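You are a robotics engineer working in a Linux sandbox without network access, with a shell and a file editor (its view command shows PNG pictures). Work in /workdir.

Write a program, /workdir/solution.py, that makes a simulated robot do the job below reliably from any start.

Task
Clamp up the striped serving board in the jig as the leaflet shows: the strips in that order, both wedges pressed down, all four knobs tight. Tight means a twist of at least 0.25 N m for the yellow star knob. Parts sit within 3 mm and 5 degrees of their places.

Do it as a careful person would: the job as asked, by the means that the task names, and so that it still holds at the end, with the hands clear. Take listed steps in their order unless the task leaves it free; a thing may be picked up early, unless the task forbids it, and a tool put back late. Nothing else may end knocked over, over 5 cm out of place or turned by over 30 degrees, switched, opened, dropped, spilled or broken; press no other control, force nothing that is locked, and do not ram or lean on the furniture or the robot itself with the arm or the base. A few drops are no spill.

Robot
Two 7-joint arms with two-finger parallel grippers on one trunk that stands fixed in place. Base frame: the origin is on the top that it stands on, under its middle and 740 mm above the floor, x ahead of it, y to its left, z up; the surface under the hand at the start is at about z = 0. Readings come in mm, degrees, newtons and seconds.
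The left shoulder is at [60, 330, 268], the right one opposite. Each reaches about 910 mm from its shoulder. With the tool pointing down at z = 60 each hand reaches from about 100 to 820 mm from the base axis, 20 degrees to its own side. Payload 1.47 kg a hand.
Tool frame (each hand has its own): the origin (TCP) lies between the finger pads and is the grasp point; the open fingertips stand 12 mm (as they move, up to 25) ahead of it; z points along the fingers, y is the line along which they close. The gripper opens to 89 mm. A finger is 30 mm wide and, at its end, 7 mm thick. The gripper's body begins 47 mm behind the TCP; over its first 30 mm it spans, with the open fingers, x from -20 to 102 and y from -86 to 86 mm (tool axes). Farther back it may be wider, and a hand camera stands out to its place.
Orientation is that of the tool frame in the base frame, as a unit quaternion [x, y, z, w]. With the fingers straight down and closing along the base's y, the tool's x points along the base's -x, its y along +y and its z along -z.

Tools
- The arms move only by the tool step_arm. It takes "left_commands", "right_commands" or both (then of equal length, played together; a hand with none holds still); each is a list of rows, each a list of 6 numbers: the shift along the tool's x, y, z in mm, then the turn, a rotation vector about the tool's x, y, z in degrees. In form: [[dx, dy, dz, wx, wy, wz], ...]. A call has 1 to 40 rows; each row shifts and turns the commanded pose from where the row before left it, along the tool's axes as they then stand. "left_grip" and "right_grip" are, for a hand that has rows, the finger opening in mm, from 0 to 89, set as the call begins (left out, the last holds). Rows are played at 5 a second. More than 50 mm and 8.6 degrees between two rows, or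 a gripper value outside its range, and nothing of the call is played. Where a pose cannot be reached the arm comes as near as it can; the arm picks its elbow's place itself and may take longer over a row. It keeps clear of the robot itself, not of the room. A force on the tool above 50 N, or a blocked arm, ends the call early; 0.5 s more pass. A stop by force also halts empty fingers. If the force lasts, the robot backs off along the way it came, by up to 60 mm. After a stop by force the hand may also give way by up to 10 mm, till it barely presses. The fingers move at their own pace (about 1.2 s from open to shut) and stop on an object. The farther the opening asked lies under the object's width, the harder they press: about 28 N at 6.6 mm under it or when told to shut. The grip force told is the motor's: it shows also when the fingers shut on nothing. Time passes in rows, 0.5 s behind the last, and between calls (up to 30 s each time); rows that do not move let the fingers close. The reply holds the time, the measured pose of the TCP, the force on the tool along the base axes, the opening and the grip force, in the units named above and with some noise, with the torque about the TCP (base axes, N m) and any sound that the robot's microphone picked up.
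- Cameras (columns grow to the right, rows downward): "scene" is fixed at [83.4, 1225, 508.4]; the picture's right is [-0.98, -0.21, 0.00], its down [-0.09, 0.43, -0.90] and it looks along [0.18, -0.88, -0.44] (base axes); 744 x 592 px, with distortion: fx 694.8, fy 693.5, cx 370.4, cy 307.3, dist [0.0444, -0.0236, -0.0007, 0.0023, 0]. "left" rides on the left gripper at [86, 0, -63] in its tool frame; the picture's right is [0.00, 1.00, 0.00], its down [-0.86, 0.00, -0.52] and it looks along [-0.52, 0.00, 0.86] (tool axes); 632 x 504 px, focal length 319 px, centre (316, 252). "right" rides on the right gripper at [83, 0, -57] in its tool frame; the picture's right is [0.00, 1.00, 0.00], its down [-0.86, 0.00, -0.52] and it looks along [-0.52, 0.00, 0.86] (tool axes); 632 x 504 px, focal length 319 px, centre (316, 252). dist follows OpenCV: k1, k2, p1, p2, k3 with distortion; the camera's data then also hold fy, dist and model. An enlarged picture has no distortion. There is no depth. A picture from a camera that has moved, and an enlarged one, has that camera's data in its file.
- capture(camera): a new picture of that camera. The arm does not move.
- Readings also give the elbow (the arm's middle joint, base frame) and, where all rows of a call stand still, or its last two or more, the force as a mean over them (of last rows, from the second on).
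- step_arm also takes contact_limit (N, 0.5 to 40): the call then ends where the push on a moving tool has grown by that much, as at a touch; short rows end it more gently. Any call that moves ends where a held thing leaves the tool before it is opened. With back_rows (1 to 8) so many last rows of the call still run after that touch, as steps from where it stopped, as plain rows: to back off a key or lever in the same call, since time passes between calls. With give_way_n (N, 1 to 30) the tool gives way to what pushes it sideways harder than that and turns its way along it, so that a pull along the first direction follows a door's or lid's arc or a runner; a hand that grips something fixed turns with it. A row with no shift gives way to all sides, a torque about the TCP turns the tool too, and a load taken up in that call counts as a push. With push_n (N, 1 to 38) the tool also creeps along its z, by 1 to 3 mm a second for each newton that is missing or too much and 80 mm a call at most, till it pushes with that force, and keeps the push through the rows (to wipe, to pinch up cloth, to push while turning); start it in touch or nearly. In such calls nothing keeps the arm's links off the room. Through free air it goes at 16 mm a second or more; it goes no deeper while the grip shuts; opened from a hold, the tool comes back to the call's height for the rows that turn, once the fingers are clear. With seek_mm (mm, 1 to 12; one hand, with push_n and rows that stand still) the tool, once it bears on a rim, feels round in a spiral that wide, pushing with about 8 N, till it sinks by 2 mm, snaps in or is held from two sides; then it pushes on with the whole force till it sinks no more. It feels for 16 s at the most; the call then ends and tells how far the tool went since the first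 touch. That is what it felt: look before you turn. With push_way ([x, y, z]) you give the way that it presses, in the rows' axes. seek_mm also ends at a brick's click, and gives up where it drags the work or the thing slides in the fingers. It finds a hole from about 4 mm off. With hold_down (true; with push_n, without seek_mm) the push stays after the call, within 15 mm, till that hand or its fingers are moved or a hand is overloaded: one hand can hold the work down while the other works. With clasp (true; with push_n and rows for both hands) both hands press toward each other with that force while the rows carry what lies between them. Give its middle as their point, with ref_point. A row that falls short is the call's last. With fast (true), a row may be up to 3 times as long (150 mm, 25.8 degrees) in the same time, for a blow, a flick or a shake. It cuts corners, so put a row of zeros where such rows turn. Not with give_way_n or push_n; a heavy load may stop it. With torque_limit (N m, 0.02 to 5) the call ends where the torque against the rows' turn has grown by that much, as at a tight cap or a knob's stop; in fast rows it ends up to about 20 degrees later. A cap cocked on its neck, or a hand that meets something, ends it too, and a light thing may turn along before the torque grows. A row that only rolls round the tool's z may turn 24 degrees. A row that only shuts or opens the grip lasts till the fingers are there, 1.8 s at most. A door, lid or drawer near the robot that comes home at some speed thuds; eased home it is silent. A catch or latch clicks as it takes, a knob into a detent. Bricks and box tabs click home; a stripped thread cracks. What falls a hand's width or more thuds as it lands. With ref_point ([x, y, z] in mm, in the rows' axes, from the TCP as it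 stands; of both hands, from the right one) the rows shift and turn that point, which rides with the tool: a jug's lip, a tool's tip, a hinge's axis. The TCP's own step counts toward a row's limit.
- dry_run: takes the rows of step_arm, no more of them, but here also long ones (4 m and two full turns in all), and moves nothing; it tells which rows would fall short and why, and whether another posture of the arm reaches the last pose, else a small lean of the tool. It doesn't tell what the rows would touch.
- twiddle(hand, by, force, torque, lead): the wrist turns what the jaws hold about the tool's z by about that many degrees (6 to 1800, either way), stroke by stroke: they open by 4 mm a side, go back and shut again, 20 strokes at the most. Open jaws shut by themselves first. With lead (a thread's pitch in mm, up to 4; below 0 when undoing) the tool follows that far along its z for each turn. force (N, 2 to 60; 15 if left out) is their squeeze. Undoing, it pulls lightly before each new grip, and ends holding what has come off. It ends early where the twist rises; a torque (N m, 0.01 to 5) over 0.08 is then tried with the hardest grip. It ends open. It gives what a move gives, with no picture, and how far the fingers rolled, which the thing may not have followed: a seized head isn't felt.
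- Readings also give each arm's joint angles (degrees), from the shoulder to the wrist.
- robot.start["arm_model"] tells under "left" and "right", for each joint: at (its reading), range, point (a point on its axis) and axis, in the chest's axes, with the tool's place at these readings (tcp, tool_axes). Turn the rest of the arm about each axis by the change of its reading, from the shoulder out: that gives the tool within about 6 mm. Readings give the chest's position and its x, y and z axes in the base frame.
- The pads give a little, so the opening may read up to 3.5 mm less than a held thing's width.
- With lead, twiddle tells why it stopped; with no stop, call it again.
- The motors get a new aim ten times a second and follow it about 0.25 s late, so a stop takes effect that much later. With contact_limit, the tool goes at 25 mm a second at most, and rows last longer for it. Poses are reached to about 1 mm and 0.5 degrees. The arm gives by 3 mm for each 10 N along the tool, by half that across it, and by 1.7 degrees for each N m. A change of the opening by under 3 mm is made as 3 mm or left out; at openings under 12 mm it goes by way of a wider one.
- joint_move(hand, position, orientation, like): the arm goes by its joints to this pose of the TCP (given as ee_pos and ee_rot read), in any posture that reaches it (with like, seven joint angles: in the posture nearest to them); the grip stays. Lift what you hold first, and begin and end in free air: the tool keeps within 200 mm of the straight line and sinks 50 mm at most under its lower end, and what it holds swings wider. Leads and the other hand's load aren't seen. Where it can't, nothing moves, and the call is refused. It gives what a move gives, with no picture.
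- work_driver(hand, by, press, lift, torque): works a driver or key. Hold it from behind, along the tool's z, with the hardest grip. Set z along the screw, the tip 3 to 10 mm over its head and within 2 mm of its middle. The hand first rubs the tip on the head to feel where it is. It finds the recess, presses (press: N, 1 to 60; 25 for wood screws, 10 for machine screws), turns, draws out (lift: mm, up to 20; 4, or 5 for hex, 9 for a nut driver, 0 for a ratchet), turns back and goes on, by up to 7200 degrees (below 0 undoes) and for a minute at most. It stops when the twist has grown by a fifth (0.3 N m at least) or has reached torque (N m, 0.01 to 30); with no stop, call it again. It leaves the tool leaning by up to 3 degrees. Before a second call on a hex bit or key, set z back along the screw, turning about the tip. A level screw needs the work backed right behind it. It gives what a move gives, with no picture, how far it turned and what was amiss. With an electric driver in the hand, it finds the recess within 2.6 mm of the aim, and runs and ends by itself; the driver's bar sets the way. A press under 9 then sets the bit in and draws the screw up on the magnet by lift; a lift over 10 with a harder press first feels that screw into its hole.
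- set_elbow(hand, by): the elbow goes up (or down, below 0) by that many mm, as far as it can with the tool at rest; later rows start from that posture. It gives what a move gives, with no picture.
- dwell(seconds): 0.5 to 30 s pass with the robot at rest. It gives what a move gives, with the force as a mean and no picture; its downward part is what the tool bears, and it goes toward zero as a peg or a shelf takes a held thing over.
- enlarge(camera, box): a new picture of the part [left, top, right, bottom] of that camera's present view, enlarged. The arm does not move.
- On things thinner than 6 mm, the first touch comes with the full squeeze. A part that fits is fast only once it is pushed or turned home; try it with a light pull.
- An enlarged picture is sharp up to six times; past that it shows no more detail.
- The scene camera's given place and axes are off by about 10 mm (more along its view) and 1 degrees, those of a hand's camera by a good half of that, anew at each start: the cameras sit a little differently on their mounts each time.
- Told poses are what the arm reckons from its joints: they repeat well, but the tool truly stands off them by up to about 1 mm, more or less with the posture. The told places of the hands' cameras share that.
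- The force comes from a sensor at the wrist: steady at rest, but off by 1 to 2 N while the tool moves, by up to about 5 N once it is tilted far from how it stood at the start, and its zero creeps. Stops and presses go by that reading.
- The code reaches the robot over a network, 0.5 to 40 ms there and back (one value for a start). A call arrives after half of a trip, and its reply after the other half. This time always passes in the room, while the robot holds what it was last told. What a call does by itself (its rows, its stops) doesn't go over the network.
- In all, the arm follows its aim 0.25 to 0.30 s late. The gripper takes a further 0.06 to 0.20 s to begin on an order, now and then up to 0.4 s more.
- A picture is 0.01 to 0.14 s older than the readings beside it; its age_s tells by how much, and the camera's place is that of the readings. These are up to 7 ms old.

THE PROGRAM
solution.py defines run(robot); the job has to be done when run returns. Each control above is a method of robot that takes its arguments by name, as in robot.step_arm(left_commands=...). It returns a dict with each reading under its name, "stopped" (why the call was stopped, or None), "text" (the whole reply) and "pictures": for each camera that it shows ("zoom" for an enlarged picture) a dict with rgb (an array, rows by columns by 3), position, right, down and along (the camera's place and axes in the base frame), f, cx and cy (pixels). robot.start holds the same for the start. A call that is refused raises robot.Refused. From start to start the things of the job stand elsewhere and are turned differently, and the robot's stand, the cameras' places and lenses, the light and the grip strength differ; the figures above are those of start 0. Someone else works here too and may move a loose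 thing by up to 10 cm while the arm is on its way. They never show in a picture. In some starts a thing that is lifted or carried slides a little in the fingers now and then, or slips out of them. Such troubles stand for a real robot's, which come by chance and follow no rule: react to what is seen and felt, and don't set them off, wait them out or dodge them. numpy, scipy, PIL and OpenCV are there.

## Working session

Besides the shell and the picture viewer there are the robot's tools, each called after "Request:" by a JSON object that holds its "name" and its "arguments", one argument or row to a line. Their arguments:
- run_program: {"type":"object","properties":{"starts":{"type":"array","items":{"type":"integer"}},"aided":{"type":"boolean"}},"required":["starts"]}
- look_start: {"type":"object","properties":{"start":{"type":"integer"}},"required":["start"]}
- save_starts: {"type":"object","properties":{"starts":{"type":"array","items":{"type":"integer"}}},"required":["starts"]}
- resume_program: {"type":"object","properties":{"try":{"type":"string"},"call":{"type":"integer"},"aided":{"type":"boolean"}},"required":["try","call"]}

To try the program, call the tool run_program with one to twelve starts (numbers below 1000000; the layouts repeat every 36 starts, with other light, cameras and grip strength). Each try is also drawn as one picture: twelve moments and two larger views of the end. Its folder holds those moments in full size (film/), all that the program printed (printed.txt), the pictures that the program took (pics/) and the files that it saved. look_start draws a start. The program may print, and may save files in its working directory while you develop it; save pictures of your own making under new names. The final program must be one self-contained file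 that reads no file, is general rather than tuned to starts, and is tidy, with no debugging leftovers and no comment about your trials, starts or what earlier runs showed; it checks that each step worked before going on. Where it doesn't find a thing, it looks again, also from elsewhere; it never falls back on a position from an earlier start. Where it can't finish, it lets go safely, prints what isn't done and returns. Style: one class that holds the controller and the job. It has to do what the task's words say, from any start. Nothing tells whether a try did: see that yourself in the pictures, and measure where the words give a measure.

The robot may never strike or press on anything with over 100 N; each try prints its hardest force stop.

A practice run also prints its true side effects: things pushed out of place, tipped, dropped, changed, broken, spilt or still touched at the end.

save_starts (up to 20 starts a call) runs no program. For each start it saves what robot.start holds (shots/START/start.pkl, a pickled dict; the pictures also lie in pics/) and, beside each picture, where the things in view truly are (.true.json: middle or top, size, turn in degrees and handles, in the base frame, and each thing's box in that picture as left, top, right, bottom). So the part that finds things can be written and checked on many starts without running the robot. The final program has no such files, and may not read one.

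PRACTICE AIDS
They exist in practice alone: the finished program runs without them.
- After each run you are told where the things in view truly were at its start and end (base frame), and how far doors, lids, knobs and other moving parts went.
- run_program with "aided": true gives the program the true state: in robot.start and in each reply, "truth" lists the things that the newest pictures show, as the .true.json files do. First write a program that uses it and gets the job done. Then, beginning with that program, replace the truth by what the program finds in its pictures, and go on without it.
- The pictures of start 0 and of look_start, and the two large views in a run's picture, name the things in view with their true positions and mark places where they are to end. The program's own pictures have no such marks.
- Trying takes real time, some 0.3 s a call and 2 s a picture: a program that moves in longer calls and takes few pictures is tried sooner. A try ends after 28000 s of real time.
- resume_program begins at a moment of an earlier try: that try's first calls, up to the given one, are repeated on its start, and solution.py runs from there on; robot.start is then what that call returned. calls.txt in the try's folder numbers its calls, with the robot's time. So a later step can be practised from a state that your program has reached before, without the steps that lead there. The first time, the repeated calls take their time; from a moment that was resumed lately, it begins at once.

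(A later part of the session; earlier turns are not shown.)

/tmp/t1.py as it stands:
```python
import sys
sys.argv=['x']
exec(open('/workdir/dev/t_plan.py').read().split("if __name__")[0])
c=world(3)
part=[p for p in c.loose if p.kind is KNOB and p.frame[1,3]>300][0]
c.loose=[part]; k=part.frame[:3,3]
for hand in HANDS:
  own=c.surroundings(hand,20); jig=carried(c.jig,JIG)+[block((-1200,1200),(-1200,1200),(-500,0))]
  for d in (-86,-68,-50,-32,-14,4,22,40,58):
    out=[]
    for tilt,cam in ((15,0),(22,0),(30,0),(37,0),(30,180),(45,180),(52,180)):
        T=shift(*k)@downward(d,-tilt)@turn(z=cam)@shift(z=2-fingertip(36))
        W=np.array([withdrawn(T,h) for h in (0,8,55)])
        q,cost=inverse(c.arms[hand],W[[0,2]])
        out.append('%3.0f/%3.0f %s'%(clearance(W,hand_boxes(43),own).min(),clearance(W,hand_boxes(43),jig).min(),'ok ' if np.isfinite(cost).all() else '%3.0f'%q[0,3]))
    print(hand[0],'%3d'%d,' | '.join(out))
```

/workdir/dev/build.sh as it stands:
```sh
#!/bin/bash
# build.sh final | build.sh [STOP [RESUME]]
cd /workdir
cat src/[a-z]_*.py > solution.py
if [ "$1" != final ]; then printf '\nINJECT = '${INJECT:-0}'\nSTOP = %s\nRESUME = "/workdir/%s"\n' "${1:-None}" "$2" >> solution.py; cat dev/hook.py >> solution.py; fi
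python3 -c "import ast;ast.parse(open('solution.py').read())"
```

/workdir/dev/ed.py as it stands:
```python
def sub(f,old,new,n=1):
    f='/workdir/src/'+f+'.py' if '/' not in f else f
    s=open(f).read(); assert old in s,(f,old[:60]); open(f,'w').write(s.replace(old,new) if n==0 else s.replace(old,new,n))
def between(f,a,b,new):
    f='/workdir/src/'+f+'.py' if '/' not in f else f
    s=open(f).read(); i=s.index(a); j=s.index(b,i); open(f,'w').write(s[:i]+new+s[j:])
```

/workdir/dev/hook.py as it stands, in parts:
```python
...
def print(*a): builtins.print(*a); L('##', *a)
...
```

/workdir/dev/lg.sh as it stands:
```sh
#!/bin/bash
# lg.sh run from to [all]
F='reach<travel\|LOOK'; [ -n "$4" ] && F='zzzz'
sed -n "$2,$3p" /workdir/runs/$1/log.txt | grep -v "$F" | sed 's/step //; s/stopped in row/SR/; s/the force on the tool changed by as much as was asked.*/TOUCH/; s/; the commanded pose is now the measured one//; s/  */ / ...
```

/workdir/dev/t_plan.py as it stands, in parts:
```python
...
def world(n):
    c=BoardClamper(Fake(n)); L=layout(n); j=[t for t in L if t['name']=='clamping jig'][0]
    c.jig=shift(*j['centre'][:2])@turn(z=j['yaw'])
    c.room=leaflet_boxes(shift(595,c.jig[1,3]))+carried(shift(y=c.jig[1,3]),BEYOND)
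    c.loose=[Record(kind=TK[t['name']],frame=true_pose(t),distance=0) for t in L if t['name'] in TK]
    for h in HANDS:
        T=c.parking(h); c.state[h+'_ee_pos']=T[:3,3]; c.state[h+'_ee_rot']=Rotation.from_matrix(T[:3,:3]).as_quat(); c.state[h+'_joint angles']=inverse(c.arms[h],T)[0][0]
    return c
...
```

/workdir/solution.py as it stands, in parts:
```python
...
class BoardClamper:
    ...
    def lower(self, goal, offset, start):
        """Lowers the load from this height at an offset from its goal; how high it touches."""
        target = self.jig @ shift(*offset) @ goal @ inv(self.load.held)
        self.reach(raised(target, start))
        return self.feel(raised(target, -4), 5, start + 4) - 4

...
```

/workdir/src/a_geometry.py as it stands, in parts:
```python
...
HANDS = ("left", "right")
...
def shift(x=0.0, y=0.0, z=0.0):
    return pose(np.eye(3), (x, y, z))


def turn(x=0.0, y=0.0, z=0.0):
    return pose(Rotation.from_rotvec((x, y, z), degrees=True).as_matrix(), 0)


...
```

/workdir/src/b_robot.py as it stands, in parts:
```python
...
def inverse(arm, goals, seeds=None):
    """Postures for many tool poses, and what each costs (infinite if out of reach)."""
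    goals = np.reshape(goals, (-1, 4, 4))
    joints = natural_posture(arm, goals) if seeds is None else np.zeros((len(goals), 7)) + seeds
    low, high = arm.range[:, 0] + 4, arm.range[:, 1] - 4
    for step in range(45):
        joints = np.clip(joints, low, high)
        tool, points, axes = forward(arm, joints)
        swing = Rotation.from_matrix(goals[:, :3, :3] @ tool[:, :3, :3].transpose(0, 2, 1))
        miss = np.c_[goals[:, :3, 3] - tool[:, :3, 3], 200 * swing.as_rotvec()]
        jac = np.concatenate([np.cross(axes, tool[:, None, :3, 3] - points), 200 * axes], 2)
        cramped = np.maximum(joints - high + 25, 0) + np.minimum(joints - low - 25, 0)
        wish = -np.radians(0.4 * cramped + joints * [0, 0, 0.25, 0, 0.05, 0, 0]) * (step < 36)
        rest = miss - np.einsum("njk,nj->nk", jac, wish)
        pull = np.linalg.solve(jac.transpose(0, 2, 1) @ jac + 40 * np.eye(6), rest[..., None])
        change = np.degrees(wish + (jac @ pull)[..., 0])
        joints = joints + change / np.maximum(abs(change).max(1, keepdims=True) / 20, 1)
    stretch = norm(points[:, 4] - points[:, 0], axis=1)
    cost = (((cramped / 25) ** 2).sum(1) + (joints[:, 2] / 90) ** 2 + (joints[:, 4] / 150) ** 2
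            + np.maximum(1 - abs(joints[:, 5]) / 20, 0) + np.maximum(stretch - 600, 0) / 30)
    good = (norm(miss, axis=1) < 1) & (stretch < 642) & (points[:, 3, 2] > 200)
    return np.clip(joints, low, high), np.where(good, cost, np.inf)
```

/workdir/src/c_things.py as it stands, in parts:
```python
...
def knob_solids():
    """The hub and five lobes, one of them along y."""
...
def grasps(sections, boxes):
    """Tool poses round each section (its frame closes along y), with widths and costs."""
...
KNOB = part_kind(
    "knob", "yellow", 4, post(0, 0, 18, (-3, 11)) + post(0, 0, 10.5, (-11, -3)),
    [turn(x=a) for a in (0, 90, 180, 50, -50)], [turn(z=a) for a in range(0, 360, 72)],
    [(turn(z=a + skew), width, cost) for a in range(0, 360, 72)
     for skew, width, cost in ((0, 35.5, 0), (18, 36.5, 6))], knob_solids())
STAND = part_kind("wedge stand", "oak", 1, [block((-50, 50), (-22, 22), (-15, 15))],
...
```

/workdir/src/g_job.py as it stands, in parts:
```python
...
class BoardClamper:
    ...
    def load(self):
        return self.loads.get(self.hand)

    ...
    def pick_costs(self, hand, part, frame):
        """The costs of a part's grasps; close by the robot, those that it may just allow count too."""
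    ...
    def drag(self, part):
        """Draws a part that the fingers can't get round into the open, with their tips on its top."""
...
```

```bash
cd /workdir; python3 - <<'E'
exec(open('dev/ed.py').read())
sub('b_robot','''        cramped = np.maximum(joints - high + 25, 0) + np.minimum(joints - low - 25, 0)
''','''        jac *= np.where((joints == low) | (joints == high), 0.1, 1)[..., None]
        cramped = np.maximum(joints - high + 25, 0) + np.minimum(joints - low - 25, 0)
''')
E
python3 /tmp/t1.py | head -9
```

```text
l -86 -37/  6 177 | -32/  4 177 | -24/  2 ok  | -18/  1 ok  | -24/  2 177 | -16/ -1 ok  | -15/ -2 ok 
l -68 -20/  6 177 | -18/  4 177 | -11/  2 177 | -11/  1 ok  | -11/  2 177 | -10/ -1 ok  | -10/ -2 ok 
l -50 -12/  6 177 |  -8/  3 ok  |  -8/ -6 ok  |  -7/-12 ok  | -21/  2 ok  |  -6/ -1 164 |  -4/ -9 ok 
l -32  -6/ -1 177 |  -1/-14 177 |  -0/-28 ok  |   1/-35 ok  | -28/  2 ok  |  -1/-17 ok  |   3/-22 ok 
l -14  -3/  2 177 |   7/-13 177 |   8/-31 ok  |   9/-39 ok  | -29/  2 ok  |   3/-10 ok  |  11/-24 ok 
l   4  -2/  2 177 |   2/ -3 177 |   3/ -3 ok  |   3/ -3 ok  | -26/  2 ok  |   5/ -3 ok  |   6/ -4 ok 
l  22 -16/  6 177 |  -7/  4 ok  |  -5/  2 ok  |  -4/  1 ok  | -24/  2 ok  |  -3/ -1 163 |  -2/ -5 ok 
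l  40 -21/  6 177 | -19/  4 177 | -12/  2 177 | -10/  1 ok  | -12/  2 177 |  -9/ -1 ok  |  -8/ -2 ok 
l  58 -30/  6 177 | -28/  4 177 | -23/  2 ok  | -16/  1 ok  | -23/  2 177 | -13/ -1 ok  | -12/ -2 ok 
```

```bash
cd /workdir; python3 - <<'E'
exec(open('dev/ed.py').read())
sub('b_robot','''            + np.maximum(1 - abs(joints[:, 5]) / 20, 0) + np.maximum(stretch - 600, 0) / 30)''','''            + np.maximum(1 - abs(joints[:, 5]) / 20, 0) + np.maximum(stretch - 600, 0) / 30
            + np.maximum(abs(joints[:, 6]) - 165, 0) / 3)''')
sub('c_things','''    [(turn(z=a + skew), width, cost) for a in range(0, 360, 72)
     for skew, width, cost in ((0, 35.5, 0), (18, 36.5, 6))], knob_solids())''','''    [(turn(z=a + skew) @ shift(aside), 35.5 + skew / 18, skew / 5 + abs(aside) / 2)
     for a in range(0, 360, 72) for skew in (0, 18) for aside in (0, -7, 7)], knob_solids())''')
E
cat > /tmp/t6.py <<'E'
import sys
sys.argv=['x']
t0=__import__('time').time()
exec(open('/workdir/dev/t_plan.py').read().split("if __name__")[0])
print('import',time.time()-t0,len(KNOB.grasps.cost))
c=world(3); rng=np.random.default_rng(0)
for x,y,a in [(160,310,22),(53,248,51),(150,360,10),(130,270,30),(120,395,5),(60,415,60),(145,330,0),(110,262,40),(75,30,0),(40,80,20),(70,-40,50)]:
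    part=Record(kind=KNOB,frame=shift(x,y,11)@turn(z=a),distance=0); c.loose=[part]; out=[]; t=time.time()
    for h in HANDS:
        co=c.pick_costs(h,part,part.frame); k=co.argmin(); T=part.frame@KNOB.grasps.frame[k]
        out.append('%s %.1f own %.1f n%d dir %.0f tilt %.0f cam%+.1f'%(h[0],co[k],KNOB.grasps.cost[k],np.isfinite(co).sum(),np.degrees(np.arctan2(-T[1,2],-T[0,2])),np.degrees(np.arccos(-T[2,2])),T[2,0]))
    print(x,y,'r=%.0f'%np.hypot(x-60,y-330),*out,'%.1fs'%(time.time()-t),sep=' | ')
E
python3 /tmp/t6.py
```

```text
import 1.7465813159942627 5760
160 | 310 | r=102 | l 7.3 own 5.0 n1 dir 22 tilt 30 cam-0.5 | r 23.6 own 8.1 n2 dir -68 tilt 30 cam-0.5 | 4.6s
53 | 248 | r=82 | l 14.0 own 4.0 n4 dir -93 tilt 30 cam-0.5 | r 3.1 own 1.0 n9 dir -93 tilt 30 cam-0.5 | 2.9s
150 | 360 | r=95 | l 6.3 own 4.0 n7 dir 10 tilt 30 cam-0.5 | r inf own 0.0 n0 dir 100 tilt 0 cam+0.0 | 4.8s
130 | 270 | r=92 | l 8.8 own 4.5 n7 dir -42 tilt 45 cam+0.7 | r 6.1 own 5.0 n3 dir -42 tilt 30 cam-0.5 | 3.7s
120 | 395 | r=88 | l 9.2 own 5.0 n7 dir 41 tilt 45 cam+0.7 | r inf own 0.0 n0 dir 95 tilt nan cam+0.0 | 5.6s
60 | 415 | r=85 | l 6.5 own 4.5 n3 dir 96 tilt 30 cam-0.5 | r inf own 0.0 n0 dir 150 tilt 0 cam+0.0 | 4.0s
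145 | 330 | r=85 | l 15.3 own 5.0 n11 dir 0 tilt 30 cam-0.5 | r inf own 0.0 n0 dir 90 tilt 0 cam+0.0 | 6.8s
110 | 262 | r=84 | l 19.1 own 5.0 n12 dir -32 tilt 45 cam+0.7 | r 5.8 own 4.0 n5 dir -68 tilt 30 cam-0.5 | 5.3s
75 | 30 | r=300 | l 0.9 own 0.5 n103 dir 0 tilt 15 cam-0.3 | r 0.8 own 0.5 n109 dir 0 tilt 15 cam-0.3 | 1.3s
40 | 80 | r=251 | l 2.3 own 0.5 n69 dir 20 tilt 30 cam-0.5 | r 0.7 own 0.5 n133 dir 56 tilt 15 cam-0.3 | 1.4s
70 | -40 | r=370 | l 1.1 own 0.5 n111 dir -22 tilt 15 cam-0.3 | r 1.4 own 0.5 n91 dir -22 tilt 15 cam-0.3 | 1.4s/tmp/t6.py:11: RuntimeWarning: invalid value encountered in arccos
  out.append('%s %.1f own %.1f n%d dir %.0f tilt %.0f cam%+.1f'%(h[0],co[k],KNOB.grasps.cost[k],np.isfinite(co).sum(),np.degrees(np.arctan2(-T[1,2],-T[0,2])),np.degrees(np.arccos(-T[2,2])),T[2,0]))
```

```bash
cd /workdir
dev/build.sh 9 runs/024_start34/state_283.pkl; grep -n 'STOP\|RESUME' solution.py | head -3
```

```text
1776:STOP = 9
1777:RESUME = "/workdir/runs/024_start34/state_283.pkl"
1841:    if STOP is not None and self._k > STOP: raise SystemExit
```

Request:
{"name": "resume_program", "arguments": {
  "try": "024_start34",
  "call": 283,
  "aided": true
}}

```text
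start 34: the program ran to its end; ended at 584 s after 57 calls; force stops 0; side effects: none; picture: runs/027_start34/film.png
truly, at the start (base frame, mm): clamping jig middle [437.0, 297.0, 40.0], turned 177.0 degrees; cherry strip middle [306.0, 558.0, 13.0], turned -2.0 degrees; narrow maple strip middle [370.0, 40.0, 13.0], turned 0.0 degrees; walnut strip middle [391.0, 460.0, 13.0], turned -1.0 degrees; wide maple strip middle [334.0, 613.0, 13.0], turned 4.0 degrees; walnut strip middle [489.0, 667.0, 13.0], turned 178.0 degrees; narrow maple strip middle [374.0, 498.0, 13.0], turned 1.0 degrees; cherry strip middle [385.0, 94.0, 13.0], turned -7.0 degrees; pressure bar middle [394.0, -5.0, 22.0], turned -6.0 degrees; wedge middle [128.0, 76.0, 7.0], turned -97.0 degrees; oak clamping bar middle [385.0, -106.0, 9.0], turned -88.0 degrees; wedge middle [53.0, 132.0, 7.0], turned 69.0 degrees; oak clamping bar middle [342.0, -223.0, 9.0], turned 111.0 degrees; yellow star knob middle [178.0, 422.0, 11.0], turned 149.0 degrees; yellow star knob middle [148.0, 500.0, 11.0], turned -90.0 degrees; yellow star knob middle [174.0, 263.0, 11.0], turned 150.0 degrees
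truly, at the end (base frame, mm): clamping jig middle [437.0, 297.0, 40.0], turned 177.0 degrees; cherry strip middle [433.0, 216.0, 41.0], turned -3.0 degrees; narrow maple strip middle [435.0, 235.0, 41.0], turned -3.0 degrees; walnut strip middle [438.0, 297.0, 41.0], turned -3.0 degrees; wide maple strip middle [453.0, 273.0, 46.0], turned -3.0 degrees; walnut strip middle [435.0, 251.0, 41.0], turned 177.0 degrees; narrow maple strip middle [439.0, 313.0, 41.0], turned -3.0 degrees; cherry strip middle [440.0, 332.0, 41.0], turned -3.0 degrees; pressure bar middle [441.0, 354.0, 50.0], turned -3.0 degrees; wedge middle [128.0, 76.0, 7.0], turned -97.0 degrees; oak clamping bar middle [385.0, -106.0, 9.0], turned -88.0 degrees; wedge middle [53.0, 132.0, 7.0], turned 69.0 degrees; oak clamping bar middle [342.0, -223.0, 9.0], turned 111.0 degrees; yellow star knob middle [178.0, 422.0, 11.0], turned 149.0 degrees; yellow star knob middle [148.0, 500.0, 11.0], turned -90.0 degrees; yellow star knob middle [174.0, 263.0, 11.0], turned 150.0 degrees
```

```bash
cd /workdir; W=190 dev/lg.sh 027_start34 1 30 all; n=$(grep -n '==== Laying strip 4' runs/024_start34/log.txt | head -1 | cut -d: -f1); W=200 dev/lg.sh 024_start34 $n $((n+62))
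```

```text
==== Laying strip 7 (6,) call 283
 plan ('cherry strip',array([390.1,150.2,12.5]),'left',inf,'direct',array([ 0. ,0. ,18.9,180. ,0. ,0. ]))
284 LOOK look_at inspect
 inspect knob(173,263,11) knob(178,422,11) knob(148,500,11) oak (342,-225,9) oak (385,-106,9) STND(209,124,15) wedg(124,75,7) wedg(53,130,7) knob(162,-34,11) pres(395,-5,11) cher(392,127,12)
 plan ('cherry strip',array([392.1,126.7,12.5]),'left',0.8,'direct',array([ -0. ,-0. ,18.9,0. ,180. ,0. ]))
285 502/409 l grip<take<fetch<lay_strip 1 {'left_grip': 41.0} p [349.8,148.5,182.4] F [-0.7,0.2,0.6] T-0.05,-0.04,-0.03 o 40.8 q [ 33 -33 3 160 -16 38 48] 
286 503/411 l join swing<travel<take<fetch 0 p [393.1,126.6,86.3] F [-0.8,0.0,0.3] T-0.02,-0.10,-0.01 o 40.8 q [ 31 0 0 144 0 36 22] 
287 LOOK take new
 fit take cherry strip 0.83 1.00 [ 0.2 0.1 0. 0. 0. -0.3]
288 504/412 l reach<take<fetch<lay_strip 2 p [391.0,126.9,70.7] F [-0.7,0.1,0.5] T-0.05,-0.09,-0.02 o 40.8 q [ 31 1 0 145 0 33 22] 
289 506/413 l feel<take<fetch<lay_strip 4 {'contact': 6} p [391.4,126.3,56.2] F [0.0,-0.1,0.2] T0.00,0.02,0.00 o 40.8 q [ 31 3 0 145 0 30 23] 
290 509/416 l feel<take<fetch<lay_strip 14 {'contact': 6} p [391.5,126.7,31.6] F [-0.6,0.2,0.4] T-0.04,-0.08,0.00 o 40.8 q [ 31 7 0 145 0 26 21] 
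 feel 0.4
291 511/418 l grip<take<fetch<lay_strip 1 {'left_grip': 16.0} p [391.6,126.7,31.6] F [-1.0,0.2,1.3] T-0.03,-0.06,0.01 o 24.0 q [ 31 7 0 145 0 26 21] 
 take [ 0.6 -0. 19.3 -0. -179.8 -0. ]
292 512/419 l reach<rise<fetch<lay_strip 3 p [391.6,126.7,87.0] F [-0.9,0.0,-0.7] T-0.02,-0.11,-0.01 o 24.0 q [ 30 -1 0 144 0 36 21] 
293 513/421 l reach<travel<hover<fetch 3 p [391.4,126.5,147.3] F [-0.7,-0.3,-0.7] T0.00,-0.10,0.00 o 24.0 q [ 30 -8 0 140 0 48 21] 
294 516/424 l join swing<travel<hover<fetch 0 p [440.0,349.9,129.8] F [-0.7,-0.1,-0.3] T0.00,-0.10,-0.01 o 24.0 q [ -2 -8 0 143 0 44 -6] 
295 LOOK hover fetch
 track_jig (True,array([-0.1,0.1,-0.1]))
296 518/427 l reach<lower<insert<lay_strip 3 p [440.4,351.1,79.5] F [-0.6,-0.1,-0.8] T0.00,-0.08,-0.01 o 24.0 q [ -2 -1 0 146 0 35 -6] 
297 519/428 l lower<insert<lay_strip 2 p [440.3,350.9,79.4] F [-0.6,-0.2,-0.7] T0.02,-0.07,-0.01 o 24.0 q [ -2 -1 0 146 0 35 -6] 
298 521/430 l feel<lower<insert<lay_strip 8 {'contact': 5} p [439.5,349.6,65.9] F [-0.9,0.0,-0.8] T-0.02,-0.11,0.00 o 24.0 q [ -2 0 0 146 0 32 -6] 
 feel 0.2
299 522/432 l lower<insert<lay_strip 2 p [439.6,349.6,66.0] F [-0.8,-0.1,-0.8] T0.00,-0.09,0.00 o 24.0 q [ -2 0 0 146 0 32 -6] 
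300 524/435 l feel<lower<insert<lay_strip 7 {'contact': 5} p [440.9,350.2,59.8] F [-0.7,-0.1,0.3] T-0.03,-0.15,-0.02 o 24.0 q [ -2 1 0 146 0 31 -6] SR 6 (left hand): TOUCH
 feel 4.1
301 525/436 l grip<release<lay_strip 1 {'left_grip': 29.0} p [440.9,350.2,59.8] F [-0.3,-0.1,0.1] T0.00,-0.04,0.00 o 29.2 q [ -2 1 0 146 0 31 -6] 
302 526/437 l reach<release<lay_strip 3 p [440.0,350.1,119.9] F [-1.2,0.1,0.3] T-0.04,-0.15,-0.01 o 29.2 q [ -2 -7 0 144 0 43 -6] 
303 528/438 l grip<go_to_any<lay_strip 1 {'left_grip': 0.0} p [440.1,350.1,119.8] F [-1.2,0.1,0.4] T-0.04,-0.16,-0.01 o 0.0 q [ -2 -7 0 144 0 43 -6] 
==== Laying strip 4 (3,) call 182
 plan ('wide maple strip',array([333.9,613.4,12.5]),'left',0.8,'direct',array([ -0. ,-0. ,18.8,0. ,180. ,0. ]))
183 330/349 l join swing<travel<look_at<inspect 0 p [393.9,440.7,198.9] F [-0.8,-0.2,-0.1] T0.01 o 88.8 q [-20 -31 0 155 8 42 -27] 
184 332/350 l join swing<travel<look_at<inspect 0 p [292.6,612.9,182.3] F [-0.6,0.2,0.1] T-0.01 o 88.8 q [-54 -24 -3 152 23 43 -73] 
 inspect waln(391,460,12) narr(374,498,13) knob(173,263,11) knob(178,422,11) knob(148,500,11) oak (342,-225,9) oak (385,-106,9) STND(209,124,15) wedg(124,75,7) wedg(53,130,7) knob(162,-34,11) pres(395
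 plan ('wide maple strip',array([333.5,613.1,12.4]),'left',0.8,'direct',array([ -0. ,-0. ,18.8,0. ,180. ,0. ]))
186 334/354 l grip<take<fetch<lay_strip 1 {'left_grip': 45.0} p [292.9,612.5,182.2] F [-0.7,0.2,0.0] T-0.02 o 45.1 q [-54 -24 -3 152 22 43 -73] 
187 339/359 l join swing<travel<take<fetch 0 p [333.5,613.6,86.4] F [-0.7,0.1,0.5] T0.00 o 45.1 q [-48 0 2 143 0 36 138] 
 fit take wide maple strip 0.84 1.00 [ 0.8 -0.2 0. 0. 0. 0. ]
189 340/361 l reach<take<fetch<lay_strip 2 p [333.7,613.1,70.1] F [-0.3,-0.1,0.0] T-0.01 o 45.1 q [-48 2 2 144 0 33 138] 
190 342/362 l feel<take<fetch<lay_strip 4 {'contact': 6} p [333.8,612.9,56.1] F [-0.7,0.1,0.3] T0.00 o 45.1 q [-48 4 2 144 0 31 138] 
191 345/365 l feel<take<fetch<lay_strip 14 {'contact': 6} p [333.9,612.7,31.3] F [-0.3,0.3,0.4] T-0.01 o 45.1 q [-48 8 2 144 0 26 138] 
 feel 0.4
192 347/367 l grip<take<fetch<lay_strip 1 {'left_grip': 20.0} p [334.0,612.7,31.3] F [-0.7,-0.3,1.2] T-0.06 o 28.1 q [-48 8 2 145 0 26 138] 
 take [ 0.5 -0. 19.2 -0. -179.8 -0. ]
193 348/368 l reach<rise<fetch<lay_strip 3 p [333.6,612.4,87.3] F [-0.5,0.1,0.3] T0.01 o 28.1 q [-47 0 1 143 0 36 138] 
194 EXC the part slipped out of the fingers
194 349/369 l join swing<travel<hover<fetch 0 p [333.7,612.5,87.4] F [-0.7,-0.1,0.2] T-0.02 o 20.0 q [-47 0 1 143 0 36 138] stopped (left hand): the held thing left the tool 
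## Laying strip 4: the part slipped out of the fingers.
195 350/370 l grip<recover 1 {'left_grip': 28.0} p [333.7,612.5,87.4] F [-0.6,0.0,0.2] T-0.01 o 28.1 q [-47 0 1 143 0 36 138] 
196 351/371 l recover 3 p [334.0,612.8,150.5] F [-0.4,0.4,0.5] T0.00 o 28.1 q [-47 -8 1 139 0 48 138] 
197 353/372 l join swing<travel<look_at<look_over 0 p [370.8,614.3,299.8] F [-0.3,-0.1,0.5] T0.00 o 28.1 q [-42 2 6 101 -11 92 145] 
198 355/374 l grip<look_at<look_over<scan 1 {'left_grip': 89.0} p [370.7,614.1,299.6] F [-0.4,0.1,0.4] T0.00 o 88.8 q [-42 2 6 101 -11 92 145] 
 plan ('wide maple strip',array([333.2,613.3,12.5]),'left',1.3,'direct',array([ 45. ,0. ,18.8,180. ,0. ,0. ]))
 inspect waln(391,460,12) narr(374,498,13) knob(173,263,11) knob(178,422,11) knob(148,500,11) oak (342,-225,9) oak (385,-106,9) STND(209,124,15) wedg(124,75,7) wedg(53,130,7) knob(162,-34,11) pres(395
 plan ('wide maple strip',array([333.4,613.2,12.4]),'left',1.3,'direct',array([ 45. ,0. ,18.8,180. ,0. ,0. ]))
202 362/385 l grip<take<fetch<lay_strip 1 {'left_grip': 45.0} p [374.0,615.4,182.1] F [-0.4,0.2,0.1] T0.01 o 45.1 q [-41 6 5 115 -12 74 149] 
203 366/389 l join swing<travel<take<fetch 0 p [378.1,620.5,86.0] F [-0.1,0.0,0.3] T-0.01 o 45.1 q [-43 5 0 135 0 38 -33] 
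 fit take wide maple strip 0.96 0.99 [ 0.1 0.2 -0. -0. -0.1 -0. ]
205 368/391 l reach<take<fetch<lay_strip 2 p [377.7,620.1,70.6] F [-0.4,0.1,0.0] T-0.01 o 45.1 q [-43 7 0 136 0 35 -33] 
206 369/392 l feel<take<fetch<lay_strip 4 {'contact': 6} p [377.5,619.0,56.0] F [-0.4,0.1,0.3] T0.00 o 45.1 q [-43 9 0 137 0 33 -33] 
207 372/395 l feel<take<fetch<lay_strip 14 {'contact': 6} p [377.6,620.8,32.1] F [-0.6,-0.1,0.2] T-0.01 o 45.1 q [-43 13 0 137 0 29 -33] 
 feel 1.2
208 374/397 l grip<take<fetch<lay_strip 1 {'left_grip': 20.0} p [377.5,620.6,32.0] F [-0.4,-0.2,0.3] T-0.01 o 28.1 q [-43 13 0 137 0 28 -33] 
 take [ -44.8 -0. 19.6 -180. -0. -0.6]
209 376/399 l reach<rise<fetch<lay_strip 3 p [377.4,620.5,86.5] F [-0.5,0.0,-0.8] T-0.01 o 28.1 q [-42 5 0 136 0 37 -33] 
210 377/401 l join swing<travel<hover<fetch 0 p [482.3,289.6,190.9] F [-0.1,-0.4,-0.7] T-0.02 o 28.1 q [ 5 -6 0 130 0 55 1] 
 track_jig (True,array([ 0.3,0.2,-0.1]))
213 380/406 l reach<lower<insert<lay_strip 3 p [481.5,290.1,80.3] F [-0.6,-0.3,-1.0] T-0.01 o 28.1 q [ 5 5 0 138 0 36 2] 
214 383/410 l feel<lower<insert<lay_strip 14 {'contact': 5} p [482.5,290.0,59.8] F [0.0,-0.8,-0.3] T-0.01 o 28.1 q [ 4 8 0 138 0 33 1] SR 14 (left hand): TOUCH
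 feel 3.7
215 384/411 l grip<release<lay_strip 1 {'left_grip': 33.0} p [482.5,290.1,59.8] F [-0.4,-0.7,0.1] T0.01 o 33.5 q [ 4 8 0 138 0 33 1] 
216 385/412 l reach<release<lay_strip 3 p [483.1,290.3,120.3] F [-0.7,-0.3,0.3] T-0.01 o 33.5 q [ 4 0 0 135 0 43 1] 
217 387/413 l grip<go_to_any<lay_strip 1 {'left_grip': 0.0} p [482.1,290.8,119.7] F [-0.5,-0.1,0.0] T-0.01 o 0.0 q [ 4 0 0 136 0 43 1] 
218 388/414 l join swing<travel<go_to_any<lay_strip 0 p [438.6,323.9,110.8] F [-0.9,-0.1,0.1] T0.00 o 0.0 q [ 2 -6 -1 145 0 40 -2] 
219 390/416 l feel<lay_strip 6 {'contact': 5} p [438.8,323.7,86.7] F [-0.7,-0.2,0.5] T-0.02 o 0.0 q [ 2 -3 -1 146 0 36 -2] 
220 394/419 l feel<lay_strip 17 {'contact': 5} p [438.8,323.8,55.8] F [-0.6,-0.2,-0.2] T-0.01 o 0.0 q [ 2 2 -1 147 0 30 -2] 
 feel -0.2
221 397/425 l feel<lay_strip 15 {'contact': 7} p [437.6,301.1,56.0] F [-0.3,1.5,0.3] T-0.01 o 0.0 q [ 4 2 0 147 0 30 0] SR 15 (left hand): TOUCH
 feel 3.6
222 398/426 l reach<lay_strip 2 p [438.3,306.2,56.1] F [-0.9,-0.2,0.3] T-0.01 o 0.0 q [ 4 2 0 147 0 30 0] 
223 399/427 l reach<rise<lay_strip 3 p [437.7,306.4,116.1] F [-0.8,-0.2,-0.1] T-0.01 o 0.0 q [ 3 -7 0 144 0 42 0] 
224 401/429 l join swing<travel<look_at<check 0 p [395.1,272.3,219.3] F [-0.6,-0.1,0.1] T0.00 o 0.0 q [ 10 -40 1 159 -4 41 14] 
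225 403/431 l grip<look_at<check<lay_strip 1 {'left_grip': 89.0} p [394.8,272.2,219.0] F [-0.6,-0.2,0.2] T0.00 o 88.8 q [ 10 -40 1 159 -4 41 14] 
```

```bash
cd /workdir; cat > dev/tr.py <<'E'
"""tr.py run name : changes of the true places of things with that name"""
import pickle,glob,sys
seen=set()
for f in sorted(glob.glob(f'/workdir/runs/{sys.argv[1]}/v/*.pkl')):
    d=pickle.load(open(f,'rb'))
    for t in d['truth'] or []:
        k=(t['name'],tuple(t['centre']))
        if sys.argv[2] in t['name'] and k not in seen: seen.add(k); print(f[-8:-4],t['name'],t['centre'],'tilt',t['tilt'],'yaw',t['yaw'])
E
python3 dev/tr.py 024_start34 wide; python3 dev/tr.py 024_start34 cherry; echo; python3 dev/tr.py 027_start34 wide;  python3 dev/tr.py 027_start34 cherry; grep 'fit check' runs/024_start34/log.txt; head -3 runs/027_start34/calls.txt | cut -c1-200; sed -n 281,286p runs/024_start34/calls.txt | cut -c1-160; ls runs/027_start34/v;  python3 dev/sv.py runs/027_start34 /tmp/a.jpg 2 1 284 $(ls runs/027_start34/v | tail -1 | cut -c1-4)
```

```text
0015 wide maple strip [334.0, 613.0, 13.0] tilt 0 yaw 4.0
0199 wide maple strip [334.0, 614.0, 13.0] tilt 0 yaw 9.0
0212 wide maple strip [438.0, 292.0, 110.0] tilt 0 yaw -3.0
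0226 wide maple strip [437.0, 274.0, 41.0] tilt 0 yaw -3.0
0015 cherry strip [306.0, 558.0, 13.0] tilt 0 yaw -2.0
0015 cherry strip [385.0, 94.0, 13.0] tilt 0 yaw -7.0
0093 cherry strip [390.0, 150.0, 13.0] tilt 180 yaw -2.0
0112 cherry strip [434.0, 234.0, 111.0] tilt 0 yaw -3.0
0126 cherry strip [433.0, 216.0, 41.0] tilt 0 yaw -3.0

0284 wide maple strip [453.0, 273.0, 46.0] tilt 2 yaw -3.0
0284 cherry strip [433.0, 216.0, 41.0] tilt 0 yaw -3.0
0284 cherry strip [392.0, 127.0, 13.0] tilt 0 yaw -9.0
0295 cherry strip [440.0, 350.0, 111.0] tilt 0 yaw -3.0
0313 cherry strip [440.0, 332.0, 41.0] tilt 0 yaw -3.0
   fit check cherry strip 0.96 0.99 [-0.3  0.1  0.   0.   0.   0. ]
   fit check narrow maple strip 0.94 0.99 [-0.2 -0.1 -0.   0.   0.   0. ]
   fit check walnut strip 0.93 0.98 [-1.1  0.2 -0.1  0.  -0.  -0.1]
   fit check wide maple strip 0.96 0.99 [-1.2  0.1 -0.1  0.   0.   0. ]
   fit check walnut strip 0.94 0.97 [-0.7  0.2 -0.   0.   0.  -0. ]
   fit check narrow maple strip 0.94 0.99 [-0.9  0.2 -0.   0.   0.   0. ]
1 1.4 s step_arm
2 2.8 s step_arm
3 5.2 s joint_move
281 496.6 s step_arm
282 496.7 s capture
283 498.7 s joint_move
284 498.7 s capture
285 501.2 s step_arm
286 502.2 s step_arm
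0284.pkl
0284.png
0287.pkl
0287.png
0295.pkl
0295.png
0313.pkl
0313.png
0316.pkl
0316.png
0319.pkl
0319.png
0328.pkl
0328.png
0340.pkl
0340.png
```

View /tmp/a.jpg

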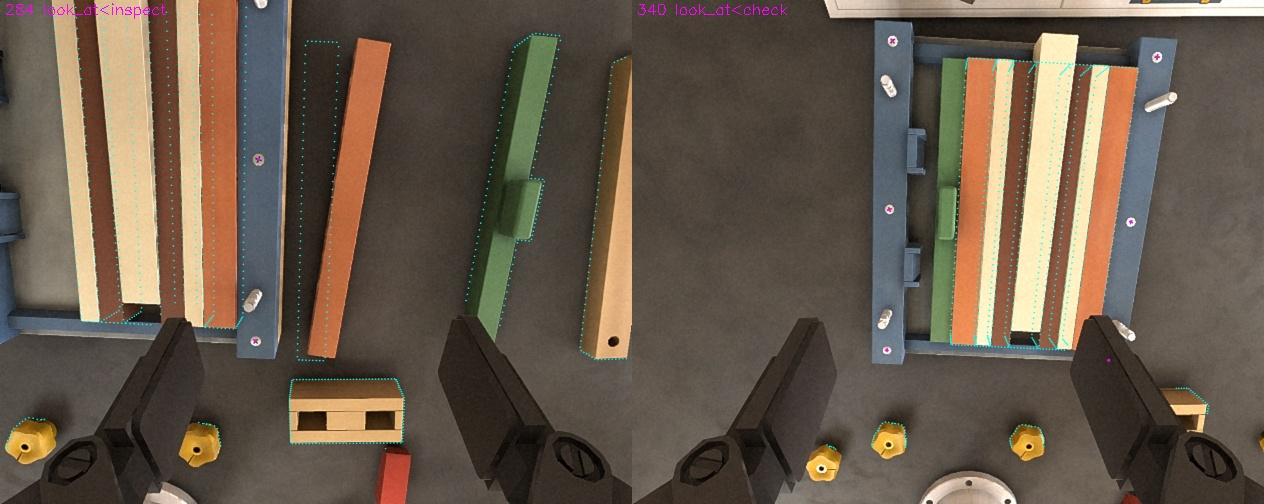

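```bash
cd /workdir
grep -h 'grip<take<fetch' runs/02[34]*/log.txt | grep -o "_grip': [0-9.]*} .* o [0-9.]*" | awk '{gsub("}","",$2); if ($2<$NF-5) print $2, $NF}' | sort -n | uniq -c; for r in runs/02[34]* runs/019*; do python3 dev/tr.py $(basename $r) '' | grep -v 'tilt 0 \|wedge' | awk -v r=$(basename $r) '{print r,$0}' | grep -v 'tilt [0-9] ' | head -5; done
```

```text
      9 6.0 13.9
     23 6.0 14.0
     16 6.0 14.1
      6 10.0 17.9
     19 10.0 18.0
      8 10.0 18.1
      4 16.0 23.9
     59 16.0 24.0
      8 16.0 24.1
      1 17.0 24.7
      3 20.0 27.9
     14 20.0 28.0
     23 20.0 28.1
      6 20.0 28.2
      1 20.0 28.4
     31 27.5 35.5
     32 27.5 35.6
      5 27.5 35.7
      2 27.5 36.0
      1 27.5 36.4
      1 27.5 36.5
      1 27.5 36.7
      1 27.5 36.8
      1 27.5 37.2
      2 52.0 60.2
      1 52.0 60.8
023_start0 0582 yellow star knob [430.0, 139.0, 222.0] tilt 35 yaw 121.0
023_start16 0447 oak clamping bar [391.0, -26.0, 206.0] tilt 20 yaw 0.0
023_start21 0511 oak clamping bar [395.0, 177.0, 209.0] tilt 24 yaw 180.0
023_start24 0070 cherry strip [428.0, 11.0, 210.0] tilt 34 yaw -90.0
023_start24 0499 oak clamping bar [504.0, -54.0, 206.0] tilt 19 yaw -89.0
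023_start25 0408 oak clamping bar [524.0, -4.0, 209.0] tilt 20 yaw 90.0
023_start3 0164 wide maple strip [382.0, 111.0, 236.0] tilt 19 yaw 90.0
023_start3 0255 cherry strip [392.0, 188.0, 234.0] tilt 20 yaw -90.0
023_start3 0287 pressure bar [393.0, 186.0, 222.0] tilt 21 yaw 90.0
023_start3 0430 oak clamping bar [390.0, 73.0, 216.0] tilt 20 yaw 0.0
023_start34 0431 oak clamping bar [361.0, 296.0, 204.0] tilt 20 yaw 90.0
023_start6 0445 oak clamping bar [391.0, -229.0, 204.0] tilt 20 yaw 0.0
024_start11 0265 walnut strip [416.0, 5.0, 96.0] tilt 17 yaw -172.0
024_start11 0485 oak clamping bar [360.0, -109.0, 190.0] tilt 35 yaw -30.0
024_start13 0187 wide maple strip [410.0, -161.0, 108.0] tilt 34 yaw -4.0
024_start13 0189 wide maple strip [380.0, -156.0, 220.0] tilt 69 yaw -1.0
024_start13 0333 pressure bar [432.0, -163.0, 219.0] tilt 20 yaw 0.0
024_start13 0510 oak clamping bar [349.0, -155.0, 211.0] tilt 24 yaw -90.0
024_start13 0536 yellow star knob [473.0, -201.0, 218.0] tilt 35 yaw 108.0
024_start21 0462 oak clamping bar [394.0, 177.0, 214.0] tilt 20 yaw 180.0
024_start21 0735 yellow star knob [384.0, 216.0, 231.0] tilt 20 yaw 163.0
024_start3 0152 walnut strip [371.0, 610.0, 9.0] tilt 90 yaw -179.0
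024_start3 0241 walnut strip [380.0, -1.0, 250.0] tilt 135 yaw 155.0
024_start3 0258 walnut strip [401.0, -59.0, 13.0] tilt 180 yaw 180.0
024_start3 0269 walnut strip [369.0, 152.0, 111.0] tilt 180 yaw 90.0
024_start3 0283 walnut strip [387.0, 151.0, 41.0] tilt 180 yaw 90.0
024_start34 0093 cherry strip [390.0, 150.0, 13.0] tilt 180 yaw -2.0
024_start4 0440 oak clamping bar [431.0, 139.0, 210.0] tilt 20 yaw -180.0
```

```bash
cd /workdir; W=200 dev/lg.sh 024_start13 214 268 all;  python3 dev/sv.py runs/024_start13 /tmp/a.jpg 3 .7 179 187 189
```

```text
==== Laying strip 4 (3,) call 167
 plan ('wide maple strip',array([249.9,346.4,12.5]),'left',2.4,'direct',array([ 4.9,0. ,18.1,178.5,0. ,-23.5]))
168 312/354 r join swing<travel<use<fetch 0 p [402.6,-483.7,326.9] F [-0.6,-0.6,-0.2] T0.02 o 88.8 q [-20 -29 0 132 -7 66 22] 
169 315/356 r join swing<travel<use<fetch 0 p [192.5,-690.2,418.7] F [0.1,-0.4,0.2] T0.00 o 88.8 q [-69 -20 1 107 -3 87 10] 
170 317/358 r join swing<travel<use<fetch 0 p [-95.8,-666.4,499.5] F [0.4,-0.2,0.0] T0.00 o 88.8 q [-110 -11 -3 83 0 108 0] 
171 320/361 l join swing<travel<look_at<inspect 0 p [154.0,643.5,424.5] F [0.4,0.3,-0.1] T0.00 o 88.8 q [-65 -21 -3 104 -5 101 47] 
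172 321/362 l join swing<travel<look_at<inspect 0 p [289.7,476.8,339.1] F [0.3,0.1,-0.1] T-0.01 o 88.8 q [-25 -31 0 126 -8 95 93] 
173 324/364 l join swing<travel<look_at<inspect 0 p [270.0,310.3,247.6] F [0.3,0.4,0.0] T-0.01 o 88.8 q [ 20 -41 0 147 -12 89 142] 
174 325/365 l reach<travel<look_at<inspect 3 p [269.3,310.9,186.4] F [0.4,0.2,0.2] T-0.01 o 88.8 q [ 19 -39 0 156 -13 78 144] 
175 LOOK look_at inspect
 inspect waln(375,283,13) STND(209,-275,15) knob(189,-83,11) knob(194,25,11) knob(198,146,11) knob(395,222,11) narr(405,-334,12) wedg(77,-94,7) cher(299,-399,13) oak (312,-461,9) wedg(73,-175,7) oak (
 plan ('wide maple strip',array([250.2,346.3,12.4]),'left',1.8,'direct',array([ 4.9,0. ,18.1,178.5,0. ,-23.5]))
176 328/370 l grip<take<fetch<lay_strip 1 {'left_grip': 45.0} p [269.3,310.9,186.5] F [0.4,0.2,0.0] T-0.01 o 44.8 q [ 19 -39 0 156 -13 78 144] 
177 331/372 l join swing<travel<take<fetch 0 p [255.6,346.9,86.1] F [0.4,-0.1,-0.1] T-0.01 o 44.8 q [ -5 -29 0 168 1 56 2] 
178 LOOK take new
 fit take wide maple strip 0.76 0.99 [-0.4 0.2 0. -0. -0. 0.1]
179 332/374 l reach<take<fetch<lay_strip 2 p [255.2,347.9,70.7] F [0.3,0.1,0.1] T-0.01 o 44.8 q [ -5 -26 0 168 0 52 3] 
180 334/375 l feel<take<fetch<lay_strip 4 {'contact': 6} p [255.1,348.1,55.5] F [0.0,0.0,-0.2] T-0.02 o 44.8 q [ -5 -23 0 169 1 47 2] 
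181 337/378 l feel<take<fetch<lay_strip 14 {'contact': 6} p [255.6,346.2,31.5] F [0.1,0.3,-0.3] T0.00 o 44.8 q [ -5 -16 0 170 1 40 2] 
 feel 0.7
182 339/381 l grip<take<fetch<lay_strip 1 {'left_grip': 20.0} p [255.6,346.2,31.5] F [0.1,0.3,-0.3] T0.01 o 28.1 q [ -5 -16 0 170 1 40 2] 
 take [ 0.2 -0. 19.5 -178.5 -0. 23.2]
183 340/383 l reach<rise<fetch<lay_strip 3 p [256.6,346.2,88.0] F [0.4,-0.3,-3.0] T0.02 o 28.1 q [ -5 -29 0 167 1 56 3] 
184 343/387 l reach<travel<hover<fetch 10 p [256.9,346.5,416.7] F [0.2,0.0,-1.4] T-0.01 o 28.1 q [ -5 -36 0 115 0 116 4] 
185 345/390 l join swing<travel<hover<fetch 0 p [450.0,143.9,338.6] F [0.2,0.3,-1.2] T-0.01 o 28.1 q [17 2 5 94 5 96 23] 
186 347/393 l join swing<travel<hover<fetch 0 p [416.5,-161.0,130.4] F [0.5,0.4,0.0] T0.00 o 28.1 q [48 40 2 74 9 75 43] 
187 LOOK hover fetch
 track_jig (False,array([ 0.,0.,-0.]))
188 349/398 l join swing<travel<look_at<refind_jig 0 p [372.5,-155.9,241.6] F [-0.1,0.2,-1.8] T0.00 o 28.1 q [ 62 13 0 101 -21 58 73] 
189 LOOK look_at refind_jig
 track_jig (True,array([ 1.5,0.5,-0.1]))
190 351/401 l join swing<travel<hover<fetch 0 p [416.0,-161.8,129.7] F [0.7,0.4,0.4] T-0.03 o 28.1 q [48 40 2 73 9 75 43] 
191 352/403 l reach<lower<insert<lay_strip 3 p [415.4,-162.1,80.1] F [1.1,0.3,1.8] T-0.02 o 28.1 q [48 44 2 76 9 69 42] 
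192 355/409 l feel<lower<insert<lay_strip 14 {'contact': 5} p [415.7,-161.8,62.7] F [1.1,0.0,1.2] T0.01 o 28.1 q [48 45 2 77 9 67 42] SR 12 (left hand): TOUCH
 feel 7.3
193 356/411 l reach<rise<insert<lay_strip 2 p [416.0,-161.9,76.5] F [0.2,-0.1,-1.2] T-0.03 o 28.1 q [48 44 2 77 9 68 42] 
194 358/413 l reach<lower<insert<lay_strip 2 p [413.1,-162.0,76.3] F [0.2,0.0,-1.2] T-0.02 o 28.1 q [48 43 2 78 9 68 42] 
195 360/417 l feel<lower<insert<lay_strip 12 {'contact': 5} p [413.9,-161.6,66.9] F [2.9,-0.1,-0.6] T-0.02 o 28.1 q [48 44 2 77 9 68 42] SR 9 (left hand): TOUCH
 feel 11.5
196 361/418 l reach<rise<insert<lay_strip 2 p [412.3,-161.8,76.4] F [0.3,0.1,-1.4] T-0.01 o 28.1 q [48 44 2 77 9 69 42] 
197 362/420 l reach<lower<insert<lay_strip 2 p [418.8,-161.8,76.3] F [0.6,0.3,-1.5] T-0.01 o 28.1 q [48 44 2 76 9 69 42] 
198 364/423 l feel<lower<insert<lay_strip 12 {'contact': 5} p [418.2,-162.1,64.7] F [-0.7,0.4,-1.0] T0.04 o 28.1 q [48 45 2 77 9 68 42] SR 9 (left hand): TOUCH
 feel 9.3
199 365/425 l reach<rise<insert<lay_strip 2 p [419.1,-162.4,75.9] F [0.4,-0.1,-1.1] T-0.02 o 28.1 q [48 44 2 76 9 69 42] 
200 366/427 l reach<lower<insert<lay_strip 2 p [415.6,-162.2,76.6] F [0.4,0.4,-1.5] T0.00 o 28.1 q [48 44 2 77 9 68 42] 
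201 369/431 l feel<lower<insert<lay_strip 12 {'contact': 5} p [415.9,-162.8,62.7] F [-0.4,0.5,1.1] T0.02 o 28.1 q [48 45 2 77 9 67 42] SR 11 (left hand): TOUCH
 feel 7.3
202 370/432 l grip<release<lay_strip 1 {'left_grip': 33.0} p [415.3,-161.8,62.5] F [0.4,0.3,-0.1] T-0.01 o 33.3 q [48 45 2 77 9 68 42] 
203 371/433 l reach<release<lay_strip 3 p [415.4,-161.9,122.6] F [0.2,0.0,0.0] T-0.03 o 33.3 q [48 41 3 74 9 75 43] 
204 372/435 l grip<go_to_any<lay_strip 1 {'left_grip': 0.0} p [415.4,-161.9,122.5] F [0.3,0.1,0.0] T-0.02 o 0.0 q [48 41 3 74 9 75 43] 
205 374/436 l join swing<travel<go_to_any<lay_strip 0 p [412.9,-130.6,111.5] F [0.1,0.0,0.0] T0.00 o 0.0 q [53 27 -1 99 0 52 48] 
206 376/438 l feel<lay_strip 7 {'contact': 5} p [413.5,-130.3,86.0] F [0.4,0.0,-0.3] T-0.01 o 0.0 q [ 53 30 0 100 0 49 48] 
207 379/441 l feel<lay_strip 16 {'contact': 5} p [413.1,-130.7,56.1] F [0.3,0.2,-0.3] T-0.01 o 0.0 q [ 52 33 0 100 0 46 48] 
 feel -0.3
208 383/446 l feel<lay_strip 14 {'contact': 7} p [412.2,-152.6,56.2] F [0.2,1.3,-0.1] T-0.01 o 0.0 q [54 36 0 95 0 48 50] SR 14 (left hand): TOUCHTraceback (most recent call last):
  File "/workdir/dev/sv.py", line 10, in <module>
    v,d=logged(run,n); P=[(KINDS[k],T) for k,T in d['loose']+d['placed']]
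        ~~~~~~^^^^^^^
  File "/workdir/dev/sv.py", line 4, in logged
    d=pickle.load(open(f'{run}/v/{n:04d}.pkl','rb')); rgb=cv2.imread(f'{run}/v/{n:04d}.png')[...,::-1].copy()
                  ~~~~^^^^^^^^^^^^^^^^^^^^^^^^^^^^^
FileNotFoundError: [Errno 2] No such file or directory: 'runs/024_start13/v/0179.pkl'
```

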